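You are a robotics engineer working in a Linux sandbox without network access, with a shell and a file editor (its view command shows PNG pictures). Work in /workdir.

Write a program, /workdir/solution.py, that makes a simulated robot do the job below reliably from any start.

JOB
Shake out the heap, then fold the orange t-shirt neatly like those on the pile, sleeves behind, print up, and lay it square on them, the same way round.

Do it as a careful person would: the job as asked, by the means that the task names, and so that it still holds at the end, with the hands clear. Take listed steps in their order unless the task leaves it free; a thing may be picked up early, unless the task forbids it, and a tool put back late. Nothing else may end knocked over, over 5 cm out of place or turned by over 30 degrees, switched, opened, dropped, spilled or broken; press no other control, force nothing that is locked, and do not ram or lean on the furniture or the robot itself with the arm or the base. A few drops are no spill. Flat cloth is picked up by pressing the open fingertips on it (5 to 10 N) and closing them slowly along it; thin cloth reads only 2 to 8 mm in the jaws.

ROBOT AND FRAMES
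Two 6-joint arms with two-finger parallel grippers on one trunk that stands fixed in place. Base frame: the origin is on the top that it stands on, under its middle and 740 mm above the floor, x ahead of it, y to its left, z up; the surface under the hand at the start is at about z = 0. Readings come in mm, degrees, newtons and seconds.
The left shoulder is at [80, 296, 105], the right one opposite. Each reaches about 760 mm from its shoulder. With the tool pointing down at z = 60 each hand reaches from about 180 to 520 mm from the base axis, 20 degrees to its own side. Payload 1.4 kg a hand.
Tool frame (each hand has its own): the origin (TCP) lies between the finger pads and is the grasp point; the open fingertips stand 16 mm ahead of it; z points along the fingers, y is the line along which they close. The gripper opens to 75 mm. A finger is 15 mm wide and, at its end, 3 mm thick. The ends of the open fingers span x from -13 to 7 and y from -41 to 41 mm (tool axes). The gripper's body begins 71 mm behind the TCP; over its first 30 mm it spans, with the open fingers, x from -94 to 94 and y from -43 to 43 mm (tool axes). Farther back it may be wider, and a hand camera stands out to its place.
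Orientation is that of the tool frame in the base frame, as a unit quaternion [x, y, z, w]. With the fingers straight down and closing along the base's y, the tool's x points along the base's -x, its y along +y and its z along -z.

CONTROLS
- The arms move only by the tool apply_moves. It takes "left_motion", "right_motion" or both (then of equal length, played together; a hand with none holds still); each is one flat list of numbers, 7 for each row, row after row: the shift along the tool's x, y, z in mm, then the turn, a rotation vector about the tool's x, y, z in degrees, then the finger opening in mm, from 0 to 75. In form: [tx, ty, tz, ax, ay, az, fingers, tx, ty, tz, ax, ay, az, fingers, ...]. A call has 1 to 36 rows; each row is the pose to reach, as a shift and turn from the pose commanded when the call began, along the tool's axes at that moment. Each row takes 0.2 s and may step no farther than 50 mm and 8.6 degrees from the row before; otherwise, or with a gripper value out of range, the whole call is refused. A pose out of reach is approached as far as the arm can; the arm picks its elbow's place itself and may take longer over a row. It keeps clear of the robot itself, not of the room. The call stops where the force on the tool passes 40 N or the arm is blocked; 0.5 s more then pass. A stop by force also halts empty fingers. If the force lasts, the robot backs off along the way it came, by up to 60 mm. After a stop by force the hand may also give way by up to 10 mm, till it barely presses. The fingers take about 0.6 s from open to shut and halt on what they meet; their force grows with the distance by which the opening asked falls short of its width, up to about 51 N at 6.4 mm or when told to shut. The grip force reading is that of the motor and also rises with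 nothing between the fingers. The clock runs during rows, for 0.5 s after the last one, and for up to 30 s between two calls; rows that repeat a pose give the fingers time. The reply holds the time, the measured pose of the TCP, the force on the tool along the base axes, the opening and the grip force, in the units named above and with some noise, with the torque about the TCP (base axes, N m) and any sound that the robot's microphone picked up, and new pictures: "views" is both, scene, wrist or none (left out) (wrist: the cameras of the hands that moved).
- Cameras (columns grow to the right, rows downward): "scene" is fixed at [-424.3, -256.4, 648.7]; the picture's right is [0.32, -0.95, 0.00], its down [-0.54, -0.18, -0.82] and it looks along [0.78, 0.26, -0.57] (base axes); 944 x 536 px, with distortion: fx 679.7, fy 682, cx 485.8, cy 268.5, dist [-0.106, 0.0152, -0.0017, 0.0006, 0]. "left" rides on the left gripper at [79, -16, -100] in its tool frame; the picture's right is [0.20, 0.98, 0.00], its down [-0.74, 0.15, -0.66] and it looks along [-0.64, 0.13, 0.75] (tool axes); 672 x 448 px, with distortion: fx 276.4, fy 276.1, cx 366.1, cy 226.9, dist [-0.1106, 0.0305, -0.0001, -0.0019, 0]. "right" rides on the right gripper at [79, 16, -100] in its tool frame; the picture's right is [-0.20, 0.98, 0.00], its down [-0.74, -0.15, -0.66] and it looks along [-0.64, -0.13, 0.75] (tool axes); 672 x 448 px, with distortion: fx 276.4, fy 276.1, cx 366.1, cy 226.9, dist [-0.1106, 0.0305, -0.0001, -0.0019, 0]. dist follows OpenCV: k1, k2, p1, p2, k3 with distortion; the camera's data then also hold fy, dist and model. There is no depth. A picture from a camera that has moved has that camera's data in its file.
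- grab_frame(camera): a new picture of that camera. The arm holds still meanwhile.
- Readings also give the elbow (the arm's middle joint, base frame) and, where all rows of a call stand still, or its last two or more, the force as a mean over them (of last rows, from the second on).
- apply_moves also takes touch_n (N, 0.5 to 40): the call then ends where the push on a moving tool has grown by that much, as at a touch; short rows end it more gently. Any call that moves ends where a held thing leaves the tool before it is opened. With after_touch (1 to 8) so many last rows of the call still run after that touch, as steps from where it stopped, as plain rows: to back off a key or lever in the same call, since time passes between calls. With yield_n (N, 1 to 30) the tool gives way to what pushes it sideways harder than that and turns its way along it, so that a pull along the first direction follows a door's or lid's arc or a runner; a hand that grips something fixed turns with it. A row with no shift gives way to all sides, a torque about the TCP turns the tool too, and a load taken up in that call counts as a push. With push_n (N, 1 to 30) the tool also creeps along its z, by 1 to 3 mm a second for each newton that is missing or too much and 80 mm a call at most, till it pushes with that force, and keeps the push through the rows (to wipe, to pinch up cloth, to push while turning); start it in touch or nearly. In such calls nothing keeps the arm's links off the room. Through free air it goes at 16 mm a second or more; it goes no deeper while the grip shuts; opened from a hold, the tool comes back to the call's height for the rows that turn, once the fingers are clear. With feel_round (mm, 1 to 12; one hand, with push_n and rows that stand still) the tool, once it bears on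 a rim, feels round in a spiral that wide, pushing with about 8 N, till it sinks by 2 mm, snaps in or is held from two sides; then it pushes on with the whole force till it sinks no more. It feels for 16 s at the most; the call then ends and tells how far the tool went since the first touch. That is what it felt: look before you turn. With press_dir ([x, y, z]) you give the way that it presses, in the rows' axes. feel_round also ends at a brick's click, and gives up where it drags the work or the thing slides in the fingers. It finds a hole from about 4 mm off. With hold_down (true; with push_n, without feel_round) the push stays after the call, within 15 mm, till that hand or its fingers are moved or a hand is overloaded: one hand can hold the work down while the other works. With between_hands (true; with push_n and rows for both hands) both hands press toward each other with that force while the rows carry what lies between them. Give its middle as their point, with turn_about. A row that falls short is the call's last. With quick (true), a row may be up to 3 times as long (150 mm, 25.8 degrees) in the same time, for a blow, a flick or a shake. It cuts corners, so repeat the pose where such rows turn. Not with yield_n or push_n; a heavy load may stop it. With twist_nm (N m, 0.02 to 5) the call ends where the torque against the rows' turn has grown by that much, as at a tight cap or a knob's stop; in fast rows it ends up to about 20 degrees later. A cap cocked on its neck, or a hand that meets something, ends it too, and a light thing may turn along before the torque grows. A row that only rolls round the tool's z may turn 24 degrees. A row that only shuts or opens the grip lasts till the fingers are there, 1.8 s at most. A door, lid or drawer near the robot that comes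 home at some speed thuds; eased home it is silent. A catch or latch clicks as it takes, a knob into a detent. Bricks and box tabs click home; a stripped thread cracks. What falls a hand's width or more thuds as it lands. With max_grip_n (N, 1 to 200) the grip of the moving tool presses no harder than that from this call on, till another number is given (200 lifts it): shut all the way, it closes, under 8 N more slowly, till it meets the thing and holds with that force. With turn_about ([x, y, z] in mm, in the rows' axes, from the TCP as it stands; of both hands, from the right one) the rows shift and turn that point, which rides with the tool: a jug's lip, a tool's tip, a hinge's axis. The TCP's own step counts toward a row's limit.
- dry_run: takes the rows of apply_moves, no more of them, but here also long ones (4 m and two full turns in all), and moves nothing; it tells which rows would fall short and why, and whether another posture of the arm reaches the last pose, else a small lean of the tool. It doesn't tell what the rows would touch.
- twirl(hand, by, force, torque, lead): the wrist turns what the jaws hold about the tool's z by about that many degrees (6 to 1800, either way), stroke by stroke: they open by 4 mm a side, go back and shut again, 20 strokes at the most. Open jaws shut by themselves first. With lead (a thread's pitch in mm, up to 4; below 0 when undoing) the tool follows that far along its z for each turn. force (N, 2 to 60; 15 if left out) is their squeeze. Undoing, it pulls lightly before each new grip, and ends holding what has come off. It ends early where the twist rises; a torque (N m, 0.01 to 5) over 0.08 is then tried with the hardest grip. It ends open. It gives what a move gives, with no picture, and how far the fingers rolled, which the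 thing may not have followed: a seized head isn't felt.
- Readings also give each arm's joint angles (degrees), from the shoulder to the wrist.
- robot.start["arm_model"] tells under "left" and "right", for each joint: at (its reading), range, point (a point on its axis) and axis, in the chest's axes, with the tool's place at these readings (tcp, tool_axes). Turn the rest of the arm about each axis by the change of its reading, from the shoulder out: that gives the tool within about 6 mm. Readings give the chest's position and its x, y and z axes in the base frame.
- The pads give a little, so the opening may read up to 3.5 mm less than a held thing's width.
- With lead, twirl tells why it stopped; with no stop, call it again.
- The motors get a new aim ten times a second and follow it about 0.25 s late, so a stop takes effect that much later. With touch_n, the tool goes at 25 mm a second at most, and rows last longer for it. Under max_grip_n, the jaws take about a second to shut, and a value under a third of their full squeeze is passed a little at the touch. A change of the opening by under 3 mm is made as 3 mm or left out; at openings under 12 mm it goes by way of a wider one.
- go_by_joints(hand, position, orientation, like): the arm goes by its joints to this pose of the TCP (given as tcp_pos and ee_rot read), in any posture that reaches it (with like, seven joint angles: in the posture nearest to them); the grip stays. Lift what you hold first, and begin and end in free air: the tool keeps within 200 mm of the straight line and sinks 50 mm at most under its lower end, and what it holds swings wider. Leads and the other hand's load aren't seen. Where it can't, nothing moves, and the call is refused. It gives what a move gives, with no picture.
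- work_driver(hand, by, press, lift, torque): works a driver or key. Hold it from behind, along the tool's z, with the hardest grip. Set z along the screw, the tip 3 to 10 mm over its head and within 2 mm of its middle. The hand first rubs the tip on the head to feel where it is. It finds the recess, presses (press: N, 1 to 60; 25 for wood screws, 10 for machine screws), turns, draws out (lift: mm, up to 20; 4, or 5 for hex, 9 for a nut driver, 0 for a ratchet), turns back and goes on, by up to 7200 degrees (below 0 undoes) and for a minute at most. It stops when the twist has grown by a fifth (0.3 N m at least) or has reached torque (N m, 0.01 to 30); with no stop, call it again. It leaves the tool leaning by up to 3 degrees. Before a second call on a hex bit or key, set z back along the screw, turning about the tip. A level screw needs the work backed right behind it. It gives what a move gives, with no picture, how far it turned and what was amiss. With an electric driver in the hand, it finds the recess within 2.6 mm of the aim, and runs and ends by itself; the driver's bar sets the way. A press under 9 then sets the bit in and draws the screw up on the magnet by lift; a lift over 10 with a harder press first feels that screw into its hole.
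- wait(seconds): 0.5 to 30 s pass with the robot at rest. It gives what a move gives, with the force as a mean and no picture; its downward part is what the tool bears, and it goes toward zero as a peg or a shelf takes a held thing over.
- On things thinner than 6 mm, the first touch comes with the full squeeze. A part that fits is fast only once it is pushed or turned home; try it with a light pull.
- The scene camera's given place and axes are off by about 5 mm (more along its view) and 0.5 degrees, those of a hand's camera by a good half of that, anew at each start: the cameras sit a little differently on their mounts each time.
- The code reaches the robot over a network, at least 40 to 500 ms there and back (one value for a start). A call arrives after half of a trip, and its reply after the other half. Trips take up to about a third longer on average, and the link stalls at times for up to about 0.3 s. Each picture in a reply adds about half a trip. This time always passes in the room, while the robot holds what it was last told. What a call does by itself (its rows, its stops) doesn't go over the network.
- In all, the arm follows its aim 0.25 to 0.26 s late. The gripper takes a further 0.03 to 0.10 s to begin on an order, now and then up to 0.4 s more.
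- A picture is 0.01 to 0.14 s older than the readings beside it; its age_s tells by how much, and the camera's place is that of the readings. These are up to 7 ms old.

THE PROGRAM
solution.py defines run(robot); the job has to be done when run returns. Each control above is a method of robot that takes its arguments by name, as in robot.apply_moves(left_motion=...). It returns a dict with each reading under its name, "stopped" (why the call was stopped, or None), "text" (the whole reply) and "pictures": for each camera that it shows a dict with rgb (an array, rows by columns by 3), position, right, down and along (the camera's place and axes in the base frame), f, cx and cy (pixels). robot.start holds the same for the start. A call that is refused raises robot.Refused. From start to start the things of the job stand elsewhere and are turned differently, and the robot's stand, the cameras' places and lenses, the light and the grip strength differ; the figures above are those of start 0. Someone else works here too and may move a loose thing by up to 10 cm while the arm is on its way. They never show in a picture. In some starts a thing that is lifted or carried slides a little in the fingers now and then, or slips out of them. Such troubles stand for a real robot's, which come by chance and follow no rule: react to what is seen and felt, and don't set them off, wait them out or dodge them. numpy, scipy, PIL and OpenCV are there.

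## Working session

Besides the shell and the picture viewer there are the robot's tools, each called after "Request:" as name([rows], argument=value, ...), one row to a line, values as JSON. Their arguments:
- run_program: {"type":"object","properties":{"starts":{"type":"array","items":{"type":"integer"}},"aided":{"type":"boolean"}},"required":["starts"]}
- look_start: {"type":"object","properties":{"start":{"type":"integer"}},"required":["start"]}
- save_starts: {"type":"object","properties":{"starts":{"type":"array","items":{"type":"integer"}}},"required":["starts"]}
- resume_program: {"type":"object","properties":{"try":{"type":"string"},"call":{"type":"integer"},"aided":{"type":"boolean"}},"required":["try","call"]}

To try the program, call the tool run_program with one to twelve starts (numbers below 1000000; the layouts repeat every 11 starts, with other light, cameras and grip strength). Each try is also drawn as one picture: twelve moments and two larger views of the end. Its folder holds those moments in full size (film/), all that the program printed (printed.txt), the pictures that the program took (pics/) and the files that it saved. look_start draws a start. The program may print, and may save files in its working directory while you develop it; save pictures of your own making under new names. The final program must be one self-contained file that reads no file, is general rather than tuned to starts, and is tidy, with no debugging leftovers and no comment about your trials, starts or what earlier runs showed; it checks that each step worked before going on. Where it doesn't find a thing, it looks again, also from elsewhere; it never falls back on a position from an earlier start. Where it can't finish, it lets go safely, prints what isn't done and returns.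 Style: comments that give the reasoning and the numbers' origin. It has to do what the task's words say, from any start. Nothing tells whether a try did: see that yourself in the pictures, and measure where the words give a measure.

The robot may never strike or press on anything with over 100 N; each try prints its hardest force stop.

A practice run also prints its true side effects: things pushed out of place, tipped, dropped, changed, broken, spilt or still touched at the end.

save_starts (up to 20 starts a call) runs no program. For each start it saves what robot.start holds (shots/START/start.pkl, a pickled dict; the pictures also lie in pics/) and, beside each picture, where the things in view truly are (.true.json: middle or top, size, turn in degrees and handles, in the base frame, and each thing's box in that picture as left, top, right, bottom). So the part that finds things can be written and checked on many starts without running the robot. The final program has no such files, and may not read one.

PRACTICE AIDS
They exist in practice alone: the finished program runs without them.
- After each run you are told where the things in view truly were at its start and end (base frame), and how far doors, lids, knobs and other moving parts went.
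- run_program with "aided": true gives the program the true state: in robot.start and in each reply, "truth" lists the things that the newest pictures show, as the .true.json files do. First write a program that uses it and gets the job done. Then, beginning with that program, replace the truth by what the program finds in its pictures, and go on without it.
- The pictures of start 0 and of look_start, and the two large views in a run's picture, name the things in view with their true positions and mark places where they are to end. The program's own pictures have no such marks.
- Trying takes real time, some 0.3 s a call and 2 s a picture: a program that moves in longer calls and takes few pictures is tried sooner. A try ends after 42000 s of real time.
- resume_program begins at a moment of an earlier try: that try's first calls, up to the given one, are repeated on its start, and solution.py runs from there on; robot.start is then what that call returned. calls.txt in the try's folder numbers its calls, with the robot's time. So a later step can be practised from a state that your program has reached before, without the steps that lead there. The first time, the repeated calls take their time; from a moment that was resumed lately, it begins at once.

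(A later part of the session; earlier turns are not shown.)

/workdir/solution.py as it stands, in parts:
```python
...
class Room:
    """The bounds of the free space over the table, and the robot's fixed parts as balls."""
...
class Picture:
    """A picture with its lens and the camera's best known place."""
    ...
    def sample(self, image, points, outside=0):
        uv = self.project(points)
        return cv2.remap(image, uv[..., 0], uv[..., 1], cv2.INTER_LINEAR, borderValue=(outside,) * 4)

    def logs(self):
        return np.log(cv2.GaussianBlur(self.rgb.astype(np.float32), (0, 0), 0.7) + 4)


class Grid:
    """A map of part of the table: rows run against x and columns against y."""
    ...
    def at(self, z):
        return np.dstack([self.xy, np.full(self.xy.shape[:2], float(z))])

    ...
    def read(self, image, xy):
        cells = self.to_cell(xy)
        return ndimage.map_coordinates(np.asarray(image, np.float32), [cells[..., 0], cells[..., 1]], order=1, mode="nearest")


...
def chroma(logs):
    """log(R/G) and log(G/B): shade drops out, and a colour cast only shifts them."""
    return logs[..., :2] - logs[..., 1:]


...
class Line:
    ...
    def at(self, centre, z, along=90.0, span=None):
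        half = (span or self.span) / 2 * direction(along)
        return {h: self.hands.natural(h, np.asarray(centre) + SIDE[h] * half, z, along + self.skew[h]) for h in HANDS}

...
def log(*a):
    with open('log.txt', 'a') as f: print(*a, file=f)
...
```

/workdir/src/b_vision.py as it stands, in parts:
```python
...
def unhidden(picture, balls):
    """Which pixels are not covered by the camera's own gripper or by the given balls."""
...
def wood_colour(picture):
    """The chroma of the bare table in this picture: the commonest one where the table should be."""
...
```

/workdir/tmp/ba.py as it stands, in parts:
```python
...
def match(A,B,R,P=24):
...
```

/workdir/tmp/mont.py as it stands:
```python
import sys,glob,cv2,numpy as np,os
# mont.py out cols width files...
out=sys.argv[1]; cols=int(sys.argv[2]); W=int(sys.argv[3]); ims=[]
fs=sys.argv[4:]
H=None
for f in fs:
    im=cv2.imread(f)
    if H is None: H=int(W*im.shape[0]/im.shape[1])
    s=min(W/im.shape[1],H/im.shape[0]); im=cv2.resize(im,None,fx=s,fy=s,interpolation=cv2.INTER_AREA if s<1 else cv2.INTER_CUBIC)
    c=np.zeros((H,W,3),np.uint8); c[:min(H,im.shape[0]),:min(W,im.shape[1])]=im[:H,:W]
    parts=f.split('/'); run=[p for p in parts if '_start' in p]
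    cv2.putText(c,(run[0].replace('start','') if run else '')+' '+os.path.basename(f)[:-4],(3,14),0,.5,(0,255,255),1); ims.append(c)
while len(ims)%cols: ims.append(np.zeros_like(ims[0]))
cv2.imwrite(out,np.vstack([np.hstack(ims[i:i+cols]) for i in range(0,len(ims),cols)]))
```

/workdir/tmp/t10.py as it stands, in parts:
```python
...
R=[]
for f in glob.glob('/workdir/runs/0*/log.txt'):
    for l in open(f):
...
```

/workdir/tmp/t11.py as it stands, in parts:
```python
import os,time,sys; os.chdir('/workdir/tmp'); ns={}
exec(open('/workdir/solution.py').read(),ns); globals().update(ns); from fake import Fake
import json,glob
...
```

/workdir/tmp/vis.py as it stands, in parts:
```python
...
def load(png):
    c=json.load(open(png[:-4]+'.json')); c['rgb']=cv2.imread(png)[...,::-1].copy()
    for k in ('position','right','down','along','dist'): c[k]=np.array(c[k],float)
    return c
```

View /workdir/tmp/a.png

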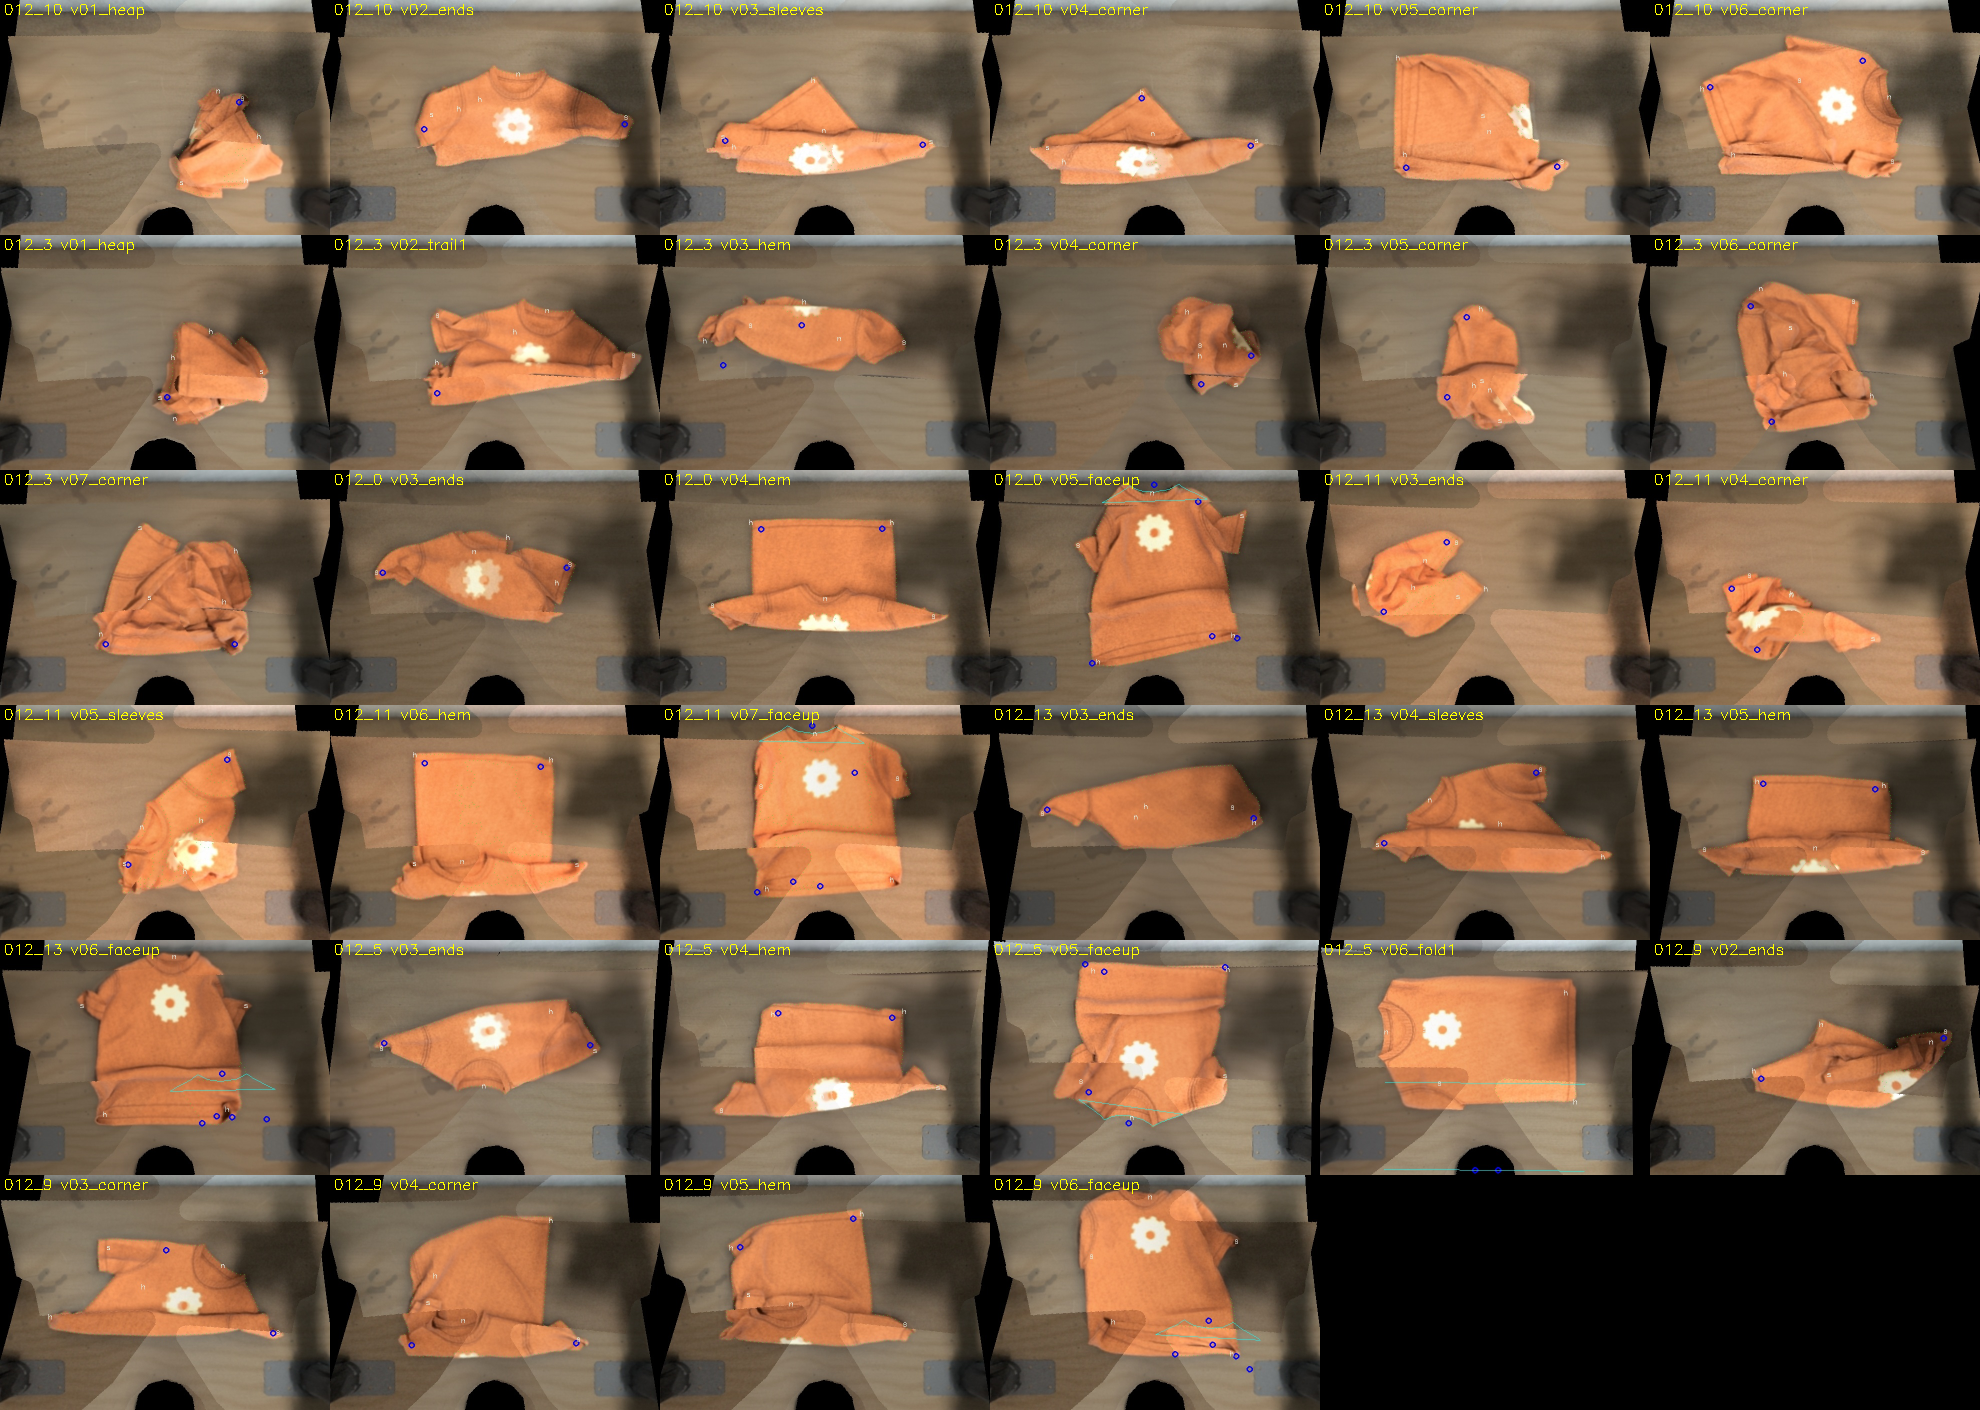

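```bash
cd /workdir; cat > tmp/lv.py <<'EOF'
import os,time,sys,glob,re,ast; ns={}
exec(open('/workdir/solution.py').read(),ns); globals().update(ns)
def loadv(path):
    out=[]
    for d in pickle.load(open(path,'rb')):
        p=Picture.__new__(Picture); p.__dict__.update(d); p.rgb=cv2.imdecode(d['rgb'],1); p.free=cv2.imdecode(d['free'],0); out.append(p)
    return out
def room_of(run):
    r=Room(); m=re.search(r'calib \S+ (\S+) (\S+) (\S+)',open(run+'/log.txt').read())
    r.far,r.left,r.right=map(float,m.groups()) if m else (444,460,-740); return r
def truths(run):
    out={}; t=None
    for l in open(run+'/log.txt'):
        if '   truth' in l:
            try: t=ast.literal_eval(l[l.index('{'):])
            except Exception: pass
        m=re.match(r'\s+view (\d+) (\S+)',l)
        if m: out[int(m.group(1))]=(m.group(2),t)
    return out
EOF
cat > tmp/t12.py <<'EOF'
from lv import *
for st in (0,5,11,13,7):
    run='/workdir/runs/012_start%d'%st; print(st)
    for f in sorted(glob.glob(run+'/v*.pkl')):
        ps=loadv(f); row=[]
        for p in ps:
            pts=Grid((300,420),(220,330),5.).at(0) if p.hand=='left' else Grid((300,420),(-330,-220),5.).at(0)
            seen=p.sample(p.free,pts)>0; L=p.sample(p.logs(),pts)[seen]
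            row.append((p.hand[0],np.round(p.wood*100) if p.wood is not None else None,np.round(np.median(chroma(L),0)*100),np.round(np.exp(np.median(L,0)))))
        print('  ',f[-7:-4],*[x for r in row for x in r])
EOF
cd tmp; python3 t12.py 2>&1 | grep -v Warn
```

```text
  return _methods._mean(a, axis=axis, dtype=dtype,
  ret = um.true_divide(
0
   v01 l [15. 23.] [16. 24.] [104.  89.  71.] r [15. 23.] [14. 24.] [79. 69. 54.]
   v02 l [15. 23.] [16. 24.] [106.  91.  72.] r [15. 23.] [14. 24.] [75. 66. 52.]
   v03 l [15. 23.] [16. 24.] [110.  95.  75.] r [15. 23.] [14. 24.] [77. 67. 52.]
   v04 l [15. 23.] [16. 23.] [119. 102.  81.] r [15. 23.] [14. 23.] [85. 74. 59.]
   v05 l [15. 23.] [16. 23.] [108.  92.  73.] r [15. 23.] [14. 24.] [81. 70. 56.]
5
   v01 l [11. 19.] [11. 19.] [122. 110.  91.] r [15. 19.] [13. 19.] [88. 77. 63.]
   v02 l [11. 19.] [11. 19.] [125. 113.  93.] r [15. 19.] [13. 20.] [76. 67. 55.]
   v03 l [11. 19.] [11. 19.] [122. 110.  90.] r [15. 19.] [13. 19.] [85. 75. 61.]
   v04 l [11. 19.] [11. 19.] [130. 116.  96.] r [15. 19.] [13. 19.] [79. 69. 57.]
   v05 l [11. 19.] [11. 19.] [136. 122. 101.] r [15. 21.] [13. 19.] [83. 73. 60.]
   v06 l [11. 19.] [11. 19.] [138. 125. 103.] r [49. 45.] [14. 20.] [76. 67. 54.]
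11
   v01 l [25. 27.] [27. 29.] [165. 126.  94.] r [19. 29.] [18. 29.] [90. 75. 56.]
   v02 l [27. 29.] [27. 29.] [155. 118.  88.] r [19. 29.] [18. 29.] [82. 69. 51.]
   v03 l [25. 27.] [27. 29.] [161. 123.  92.] r [19. 29.] [18. 29.] [88. 74. 55.]
   v04 l [25. 27.] [27. 29.] [158. 120.  90.] r [19. 29.] [18. 29.] [95. 80. 60.]
   v05 l [27. 29.] [27. 29.] [162. 124.  92.] r [19. 29.] [18. 29.] [102.  85.  64.]
   v06 l [27. 29.] [27. 29.] [152. 116.  86.] r [19. 29.] [18. 29.] [97. 81. 61.]
   v07 l [27. 29.] [27. 29.] [163. 124.  93.] r [21. 31.] [18. 29.] [86. 72. 54.]
13
   v01 l [15. 23.] [16. 23.] [113.  96.  77.] r [13. 21.] [12. 23.] [67. 60. 48.]
   v02 l [15. 23.] [16. 23.] [112.  95.  75.] r [13. 23.] [13. 23.] [60. 53. 42.]
   v03 l [17. 23.] [16. 23.] [118. 101.  80.] r [15. 23.] [13. 23.] [57. 50. 40.]
   v04 l [17. 23.] [16. 23.] [113.  97.  77.] r [13. 23.] [12. 23.] [58. 51. 41.]
   v05 l [17. 23.] [16. 23.] [115.  98.  78.] r [13. 23.] [13. 23.] [61. 53. 43.]
   v06 l [17. 25.] [16. 23.] [109.  93.  73.] r [51. 49.] [13. 23.] [70. 62. 50.]
7
   v01 l [15. 21.] [15. 21.] [132. 114.  92.] r [17. 23.] [16. 23.] [90. 77. 61.]
   v02 l [15. 21.] [16. 21.] [118. 101.  81.] r [17. 23.] [16. 23.] [97. 84. 67.]
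   v03 l [15. 21.] [16. 21.] [117. 100.  81.] r [17. 23.] [16. 23.] [89. 76. 61.]
   v04 l [15. 21.] [16. 21.] [126. 108.  87.] r [17. 23.] [16. 23.] [87. 75. 59.]
   v05 l [15. 21.] [16. 21.] [129. 111.  89.] r [17. 23.] [16. 23.] [99. 85. 68.]
   v06 l [15. 21.] [16. 21.] [124. 106.  86.] r [17. 25.] [16. 23.] [93. 79. 63.]
   v07 l [15. 21.] [16. 21.] [125. 107.  87.] r [17. 23.] [16. 23.] [86. 74. 59.]
   v08 l [15. 21.] [16. 21.] [124. 106.  86.] r [17. 23.] [16. 23.] [87. 75. 60.]
   v09 l [15. 21.] [15. 21.] [134. 115.  93.] r [17. 23.] [16. 24.] [84. 72. 57.]
   v10 r None [nan nan] [nan nan nan]
```

```bash
cd /workdir; cat > tmp/t13.py <<'EOF'
from lv import *
ims=[]
for f in ('012_start11/v07','012_start9/v06','012_start13/v06'):
    for p in loadv('/workdir/runs/'+f+'.pkl'): ims.append(p.rgb[...,::-1])
for c in ('left','right'): ims.append(cv2.imread('/workdir/shots/4/pics/000_%s.png'%c))
ims.append(cv2.resize(cv2.imread('/workdir/shots/4/pics/000_scene.png'),(672,448)))
cv2.imwrite('a.png',np.vstack([np.hstack(ims[i:i+3]) for i in (0,3,6)]))
for st in range(60):
    s=pickle.load(open('/workdir/shots/%d/start.pkl'%st,'rb')); row=[]
    for c in ('left','right','scene'):
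        p=Picture(s['pictures'][c],c if c!='scene' else None); p.free=unhidden(p,[]); w=wood_colour(p)
        pts=Grid((100,420),(-420,420),5.).at(0); seen=p.sample(p.free,pts)>0; rgb=p.sample(p.rgb,pts)[seen]; ch=p.sample(chroma(p.logs()),pts)[seen]
        m=np.abs(ch-w).max(1)<.05; row+= [np.round(w*100),np.percentile(rgb[m],90,axis=0).round()]
    print(st,*row)
EOF
cd tmp; python3 t13.py 2>&1 | grep -v Warn
```

```text
0 [15. 23.] [137. 117.  93.] [15. 23.] [135. 115.  91.] [13. 25.] [106.  91.  70.]
1 [17. 27.] [131. 110.  83.] [17. 29.] [137. 114.  86.] [15. 27.] [113.  97.  74.]
2 [ 9. 15.] [158. 143. 126.] [ 7. 13.] [179. 167. 150.] [13. 17.] [146. 127. 105.]
3 [11. 19.] [159. 142. 118.] [17. 25.] [154. 131. 103.] [27. 31.] [139. 104.  76.]
4 [ 9. 13.] [165. 153. 136.] [-1.  1.] [255. 255. 255.] [-1.  1.] [242. 242. 242.]
5 [11. 19.] [156. 140. 115.] [15. 21.] [146. 126. 104.] [15. 21.] [128. 109.  88.]
6 [19. 29.] [150. 126.  94.] [19. 31.] [172. 144. 108.] [19. 29.] [144. 118.  88.]
7 [15. 21.] [147. 126. 103.] [17. 25.] [151. 129. 102.] [15. 23.] [163. 139. 111.]
8 [15. 23.] [124. 105.  83.] [17. 23.] [139. 116.  93.] [17. 23.] [114.  95.  75.]
9 [11. 19.] [138. 125. 104.] [17. 25.] [124. 105.  82.] [15. 23.] [122. 104.  81.]
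10 [15. 23.] [157. 135. 108.] [13. 21.] [176. 155. 128.] [15. 21.] [134. 113.  90.]
11 [27. 29.] [201. 156. 118.] [19. 29.] [161. 134. 101.] [15. 27.] [132. 111.  84.]
12 [19. 27.] [147. 121.  93.] [17. 27.] [151. 127.  97.] [23. 29.] [139. 109.  82.]
13 [17. 25.] [127. 107.  84.] [15. 23.] [131. 113.  91.] [19. 25.] [126. 103.  79.]
14 [ 9. 19.] [112. 102.  85.] [ 9. 21.] [129. 117.  96.] [11. 21.] [105.  94.  76.]
15 [15. 19.] [154. 134. 112.] [17. 23.] [134. 113.  90.] [11. 21.] [121. 106.  86.]
16 [15. 23.] [167. 142. 115.] [11. 19.] [164. 147. 121.] [17. 23.] [190. 160. 126.]
17 [11. 21.] [143. 127. 104.] [17. 25.] [161. 136. 107.] [17. 23.] [120. 100.  79.]
18 [19. 29.] [122. 100.  76.] [19. 29.] [147. 121.  92.] [27. 35.] [133. 100.  70.]
19 [15. 27.] [147. 126.  96.] [13. 23.] [162. 142. 113.] [15. 27.] [122. 103.  77.]
20 [ 7. 17.] [131. 122. 104.] [15. 21.] [136. 117.  94.] [13. 21.] [132. 116.  94.]
21 [15. 23.] [141. 121.  98.] [15. 25.] [143. 123.  96.] [21. 27.] [120.  97.  74.]
22 [17. 25.] [140. 118.  92.] [19. 29.] [146. 121.  92.] [19. 29.] [148. 120.  90.]
23 [15. 29.] [134. 113.  86.] [21. 31.] [200. 160. 118.] [23. 33.] [120.  95.  68.]
24 [17. 25.] [163. 137. 109.] [11. 19.] [168. 150. 125.] [13. 25.] [149. 129. 100.]
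25 [ 7. 13.] [143. 135. 119.] [-1. 11.] [147. 148. 134.] [13. 23.] [125. 109.  87.]
26 [21. 29.] [153. 124.  93.] [21. 29.] [161. 133. 101.] [23. 29.] [142. 111.  82.]
27 [11. 13.] [160. 145. 129.] [ 9. 19.] [163. 149. 124.] [11. 21.] [122. 108.  87.]
28 [15. 23.] [150. 127. 100.] [19. 25.] [150. 124.  98.] [17. 25.] [118.  99.  77.]
29 [13. 23.] [132. 117.  94.] [11. 21.] [137. 122. 100.] [15. 25.] [140. 120.  93.]
30 [13. 23.] [145. 127. 101.] [11. 21.] [140. 126. 102.] [15. 25.] [129. 111.  86.]
31 [13. 19.] [142. 125. 103.] [17. 23.] [169. 143. 116.] [19. 23.] [131. 106.  84.]
32 [15. 23.] [166. 142. 115.] [17. 25.] [190. 160. 126.] [23. 29.] [164. 130.  96.]
33 [21. 29.] [142. 115.  87.] [13. 23.] [138. 122.  98.] [15. 27.] [116.  99.  75.]
34 [13. 25.] [147. 129. 101.] [13. 23.] [193. 169. 134.] [15. 25.] [172. 149. 115.]
35 [17. 27.] [154. 130. 101.] [19. 29.] [209. 174. 132.] [21. 31.] [142. 115.  84.]
36 [19. 23.] [178. 148. 118.] [15. 21.] [196. 168. 137.] [21. 27.] [129. 104.  79.]
37 [17. 23.] [166. 140. 112.] [15. 23.] [170. 149. 121.] [15. 23.] [141. 120.  94.]
38 [ 9. 19.] [171. 156. 131.] [ 9. 19.] [165. 149. 124.] [11. 21.] [155. 139. 112.]
39 [ 9. 23.] [152. 139. 112.] [15. 27.] [167. 145. 113.] [17. 31.] [143. 120.  88.]
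40 [ 9. 17.] [147. 134. 115.] [ 9. 17.] [193. 176. 149.] [11. 19.] [119. 105.  86.]
41 [11. 23.] [186. 167. 135.] [ 9. 21.] [141. 130. 107.] [15. 25.] [156. 135. 105.]
42 [11. 21.] [160. 144. 117.] [ 9. 21.] [149. 137. 111.] [13. 23.] [123. 108.  85.]
43 [11. 19.] [141. 125. 104.] [17. 25.] [175. 148. 117.] [19. 27.] [104.  85.  65.]
44 [13. 21.] [142. 123. 100.] [17. 25.] [169. 143. 112.] [15. 23.] [132. 112.  87.]
45 [21. 27.] [141. 114.  87.] [11. 25.] [159. 141. 110.] [17. 23.] [122. 102.  81.]
46 [13. 17.] [124. 108.  92.] [13. 19.] [126. 110.  91.] [15. 19.] [113.  96.  79.]
47 [17. 25.] [125. 104.  81.] [17. 29.] [143. 119.  89.] [19. 29.] [116.  95.  71.]
48 [15. 23.] [139. 120.  96.] [17. 25.] [157. 133. 105.] [17. 25.] [117.  97.  74.]
49 [15. 21.] [130. 112.  91.] [15. 23.] [145. 126. 101.] [15. 23.] [135. 115.  90.]
50 [21. 31.] [153. 124.  91.] [15. 29.] [156. 133.  99.] [19. 31.] [123. 100.  74.]
51 [15. 27.] [182. 155. 120.] [ 9. 23.] [168. 154. 124.] [17. 31.] [163. 137. 101.]
52 [19. 25.] [126. 104.  81.] [21. 27.] [149. 121.  93.] [23. 29.] [115.  90.  67.]
53 [15. 23.] [157. 134. 107.] [11. 21.] [129. 114.  93.] [15. 23.] [123. 104.  83.]
54 [11. 15.] [173. 154. 135.] [11. 19.] [152. 136. 113.] [15. 21.] [103.  88.  72.]
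55 [13. 25.] [149. 130. 102.] [23. 33.] [150. 119.  86.] [23. 31.] [135. 107.  78.]
56 [11. 23.] [172. 154. 123.] [13. 25.] [195. 171. 132.] [15. 23.] [152. 131. 103.]
57 [17. 27.] [136. 115.  89.] [15. 27.] [145. 124.  96.] [21. 41.] [149. 119.  78.]
58 [17. 19.] [128. 106.  87.] [19. 21.] [138. 114.  93.] [19. 21.] [121.  97.  78.]
59 [13. 23.] [123. 107.  86.] [17. 17.] [145. 123. 104.] [19. 27.] [129. 105.  79.]
```

View /workdir/tmp/a.png

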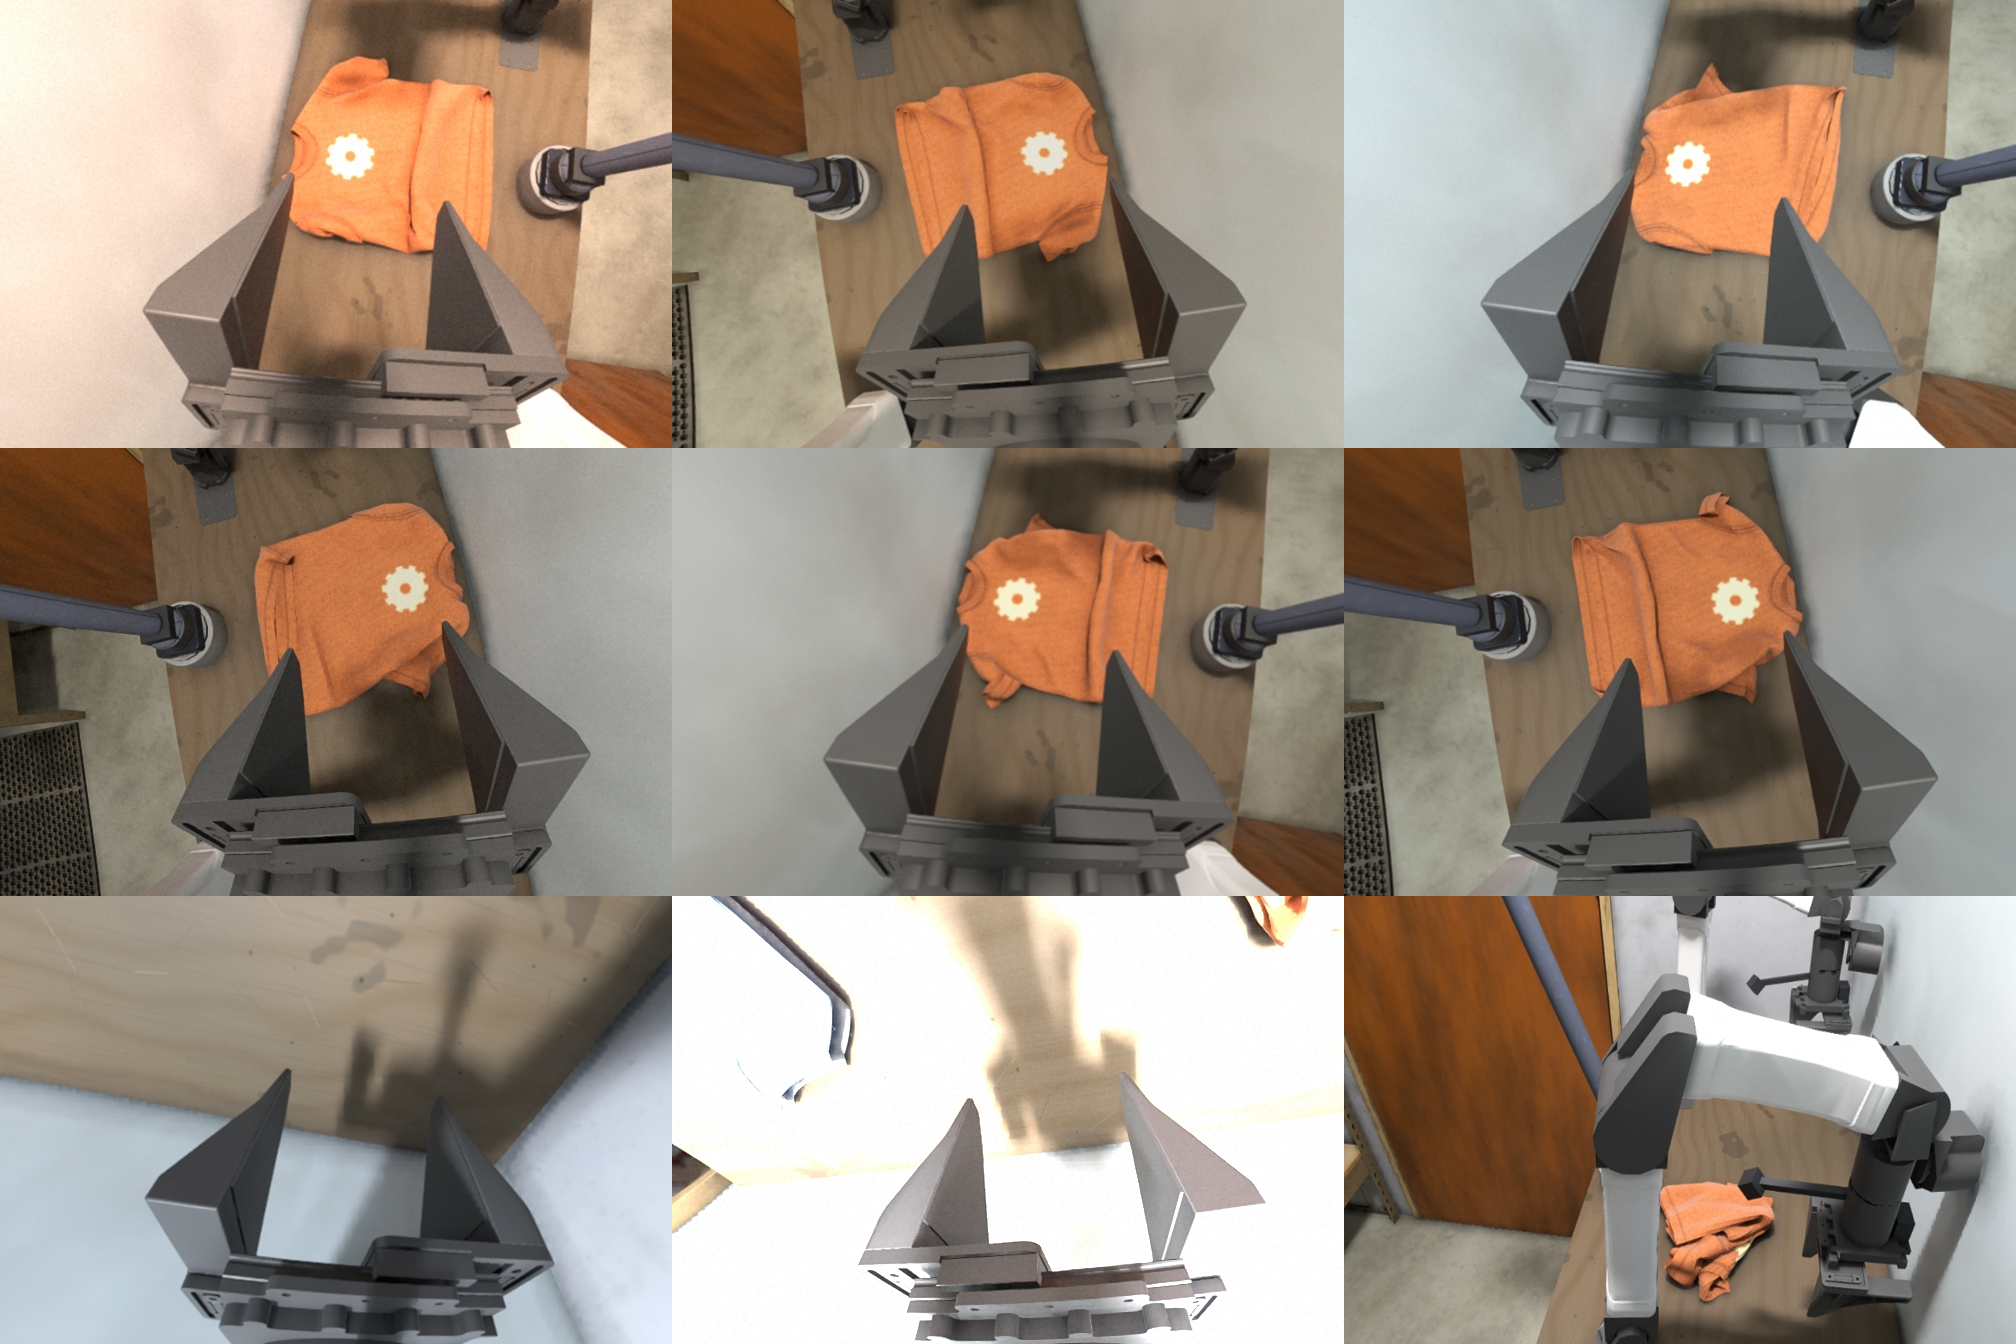

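```bash
cd /workdir; cat > tmp/t14.py <<'EOF'
from lv import *
for st in range(0,33):
    s=pickle.load(open('/workdir/shots/%d/start.pkl'%st,'rb')); p=s['pictures']['scene']; print(st,np.round(p['position']),np.round(np.array(p['along'])*100),round(p['f']),end=' | ' if st%3<2 else '\n')
EOF
cd tmp; python3 t14.py; ls ../runs/005_start4/pics | head -40; cd ..; python3 tmp/mont.py tmp/a.png 4 480 $(ls runs/005_start4/pics/*right*.png | head -12)
```

```text
0 [-424. -256.  649.] [ 78.  26. -57.] 680 | 1 [ 193. -444.  784.] [ -8.  59. -80.] 553 | 2 [-372. -275.  694.] [ 67.  37. -64.] 680
3 [-225. -357.  760.] [ 45.  50. -74.] 680 | 4 [ 200. -625.  611.] [ -9.  78. -62.] 680 | 5 [-387. -257.  685.] [ 74.  26. -63.] 680
6 [-260. -400.  706.] [ 49.  54. -68.] 680 | 7 [-345. -277.  716.] [ 63.  37. -68.] 680 | 8 [-399. -266.  664.] [ 75.  27. -60.] 680
9 [-246. -542.  568.] [ 55.  67. -50.] 680 | 10 [-412. -295.  629.] [ 78.  30. -56.] 680 | 11 [-222. -511.  631.] [ 51.  64. -58.] 680
12 [-394.   95.  686.] [ 76. -10. -64.] 680 | 13 [-216. -470.  681.] [ 41.  63. -66.] 680 | 14 [-110. -390.  797.] [ 28.  55. -79.] 680
15 [-201. -565.  573.] [ 49.  71. -51.] 680 | 16 [-273. -286.  769.] [ 53.  39. -75.] 680 | 17 [-309. -355.  699.] [ 57.  48. -67.] 680
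18 [-179. -429.  736.] [ 37.  58. -73.] 680 | 19 [-158. -517.  662.] [ 42.  65. -64.] 680 | 20 [-287. -475.  612.] [ 52.  65. -56.] 680
21 [-245. -280.  787.] [ 50.  39. -77.] 680 | 22 [ 204. -583.  670.] [-11.  71. -70.] 680 | 23 [-402.  267.  608.] [ 78. -28. -56.] 680
24 [-357. -206.  740.] [ 69.  20. -69.] 680 | 25 [-233. -362.  752.] [ 46.  50. -73.] 680 | 26 [-206. -491.  661.] [ 49.  61. -63.] 680
27 [-198. -543.  607.] [ 48.  68. -56.] 680 | 28 [-201. -581. 1077.] [ 34.  51. -79.] 680 | 29 [-219. -560.  563.] [ 51.  70. -50.] 680
30 [-400. -205.  693.] [ 75.  21. -63.] 680 | 31 [-473. -159.  624.] [ 83.  16. -53.] 680 | 32 [-341. -461.  561.] [ 60.  63. -49.] 680
000_left.json
000_left.png
000_right.json
000_right.png
000_scene.json
000_scene.png
002_right.json
002_right.png
005_left.json
005_left.png
007_left.json
007_left.png
009_left.json
009_left.png
012_left.json
012_left.png
014_left.json
014_left.png
017_left.json
017_left.png
020_left.json
020_left.png
023_left.json
023_left.png
025_left.json
025_left.png
026_left.json
026_left.png
027_left.json
027_left.png
029_left.json
029_left.png
030_left.json
030_left.png
033_left.json
033_left.png
035_right.json
035_right.png
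038_right.json
038_right.png
```

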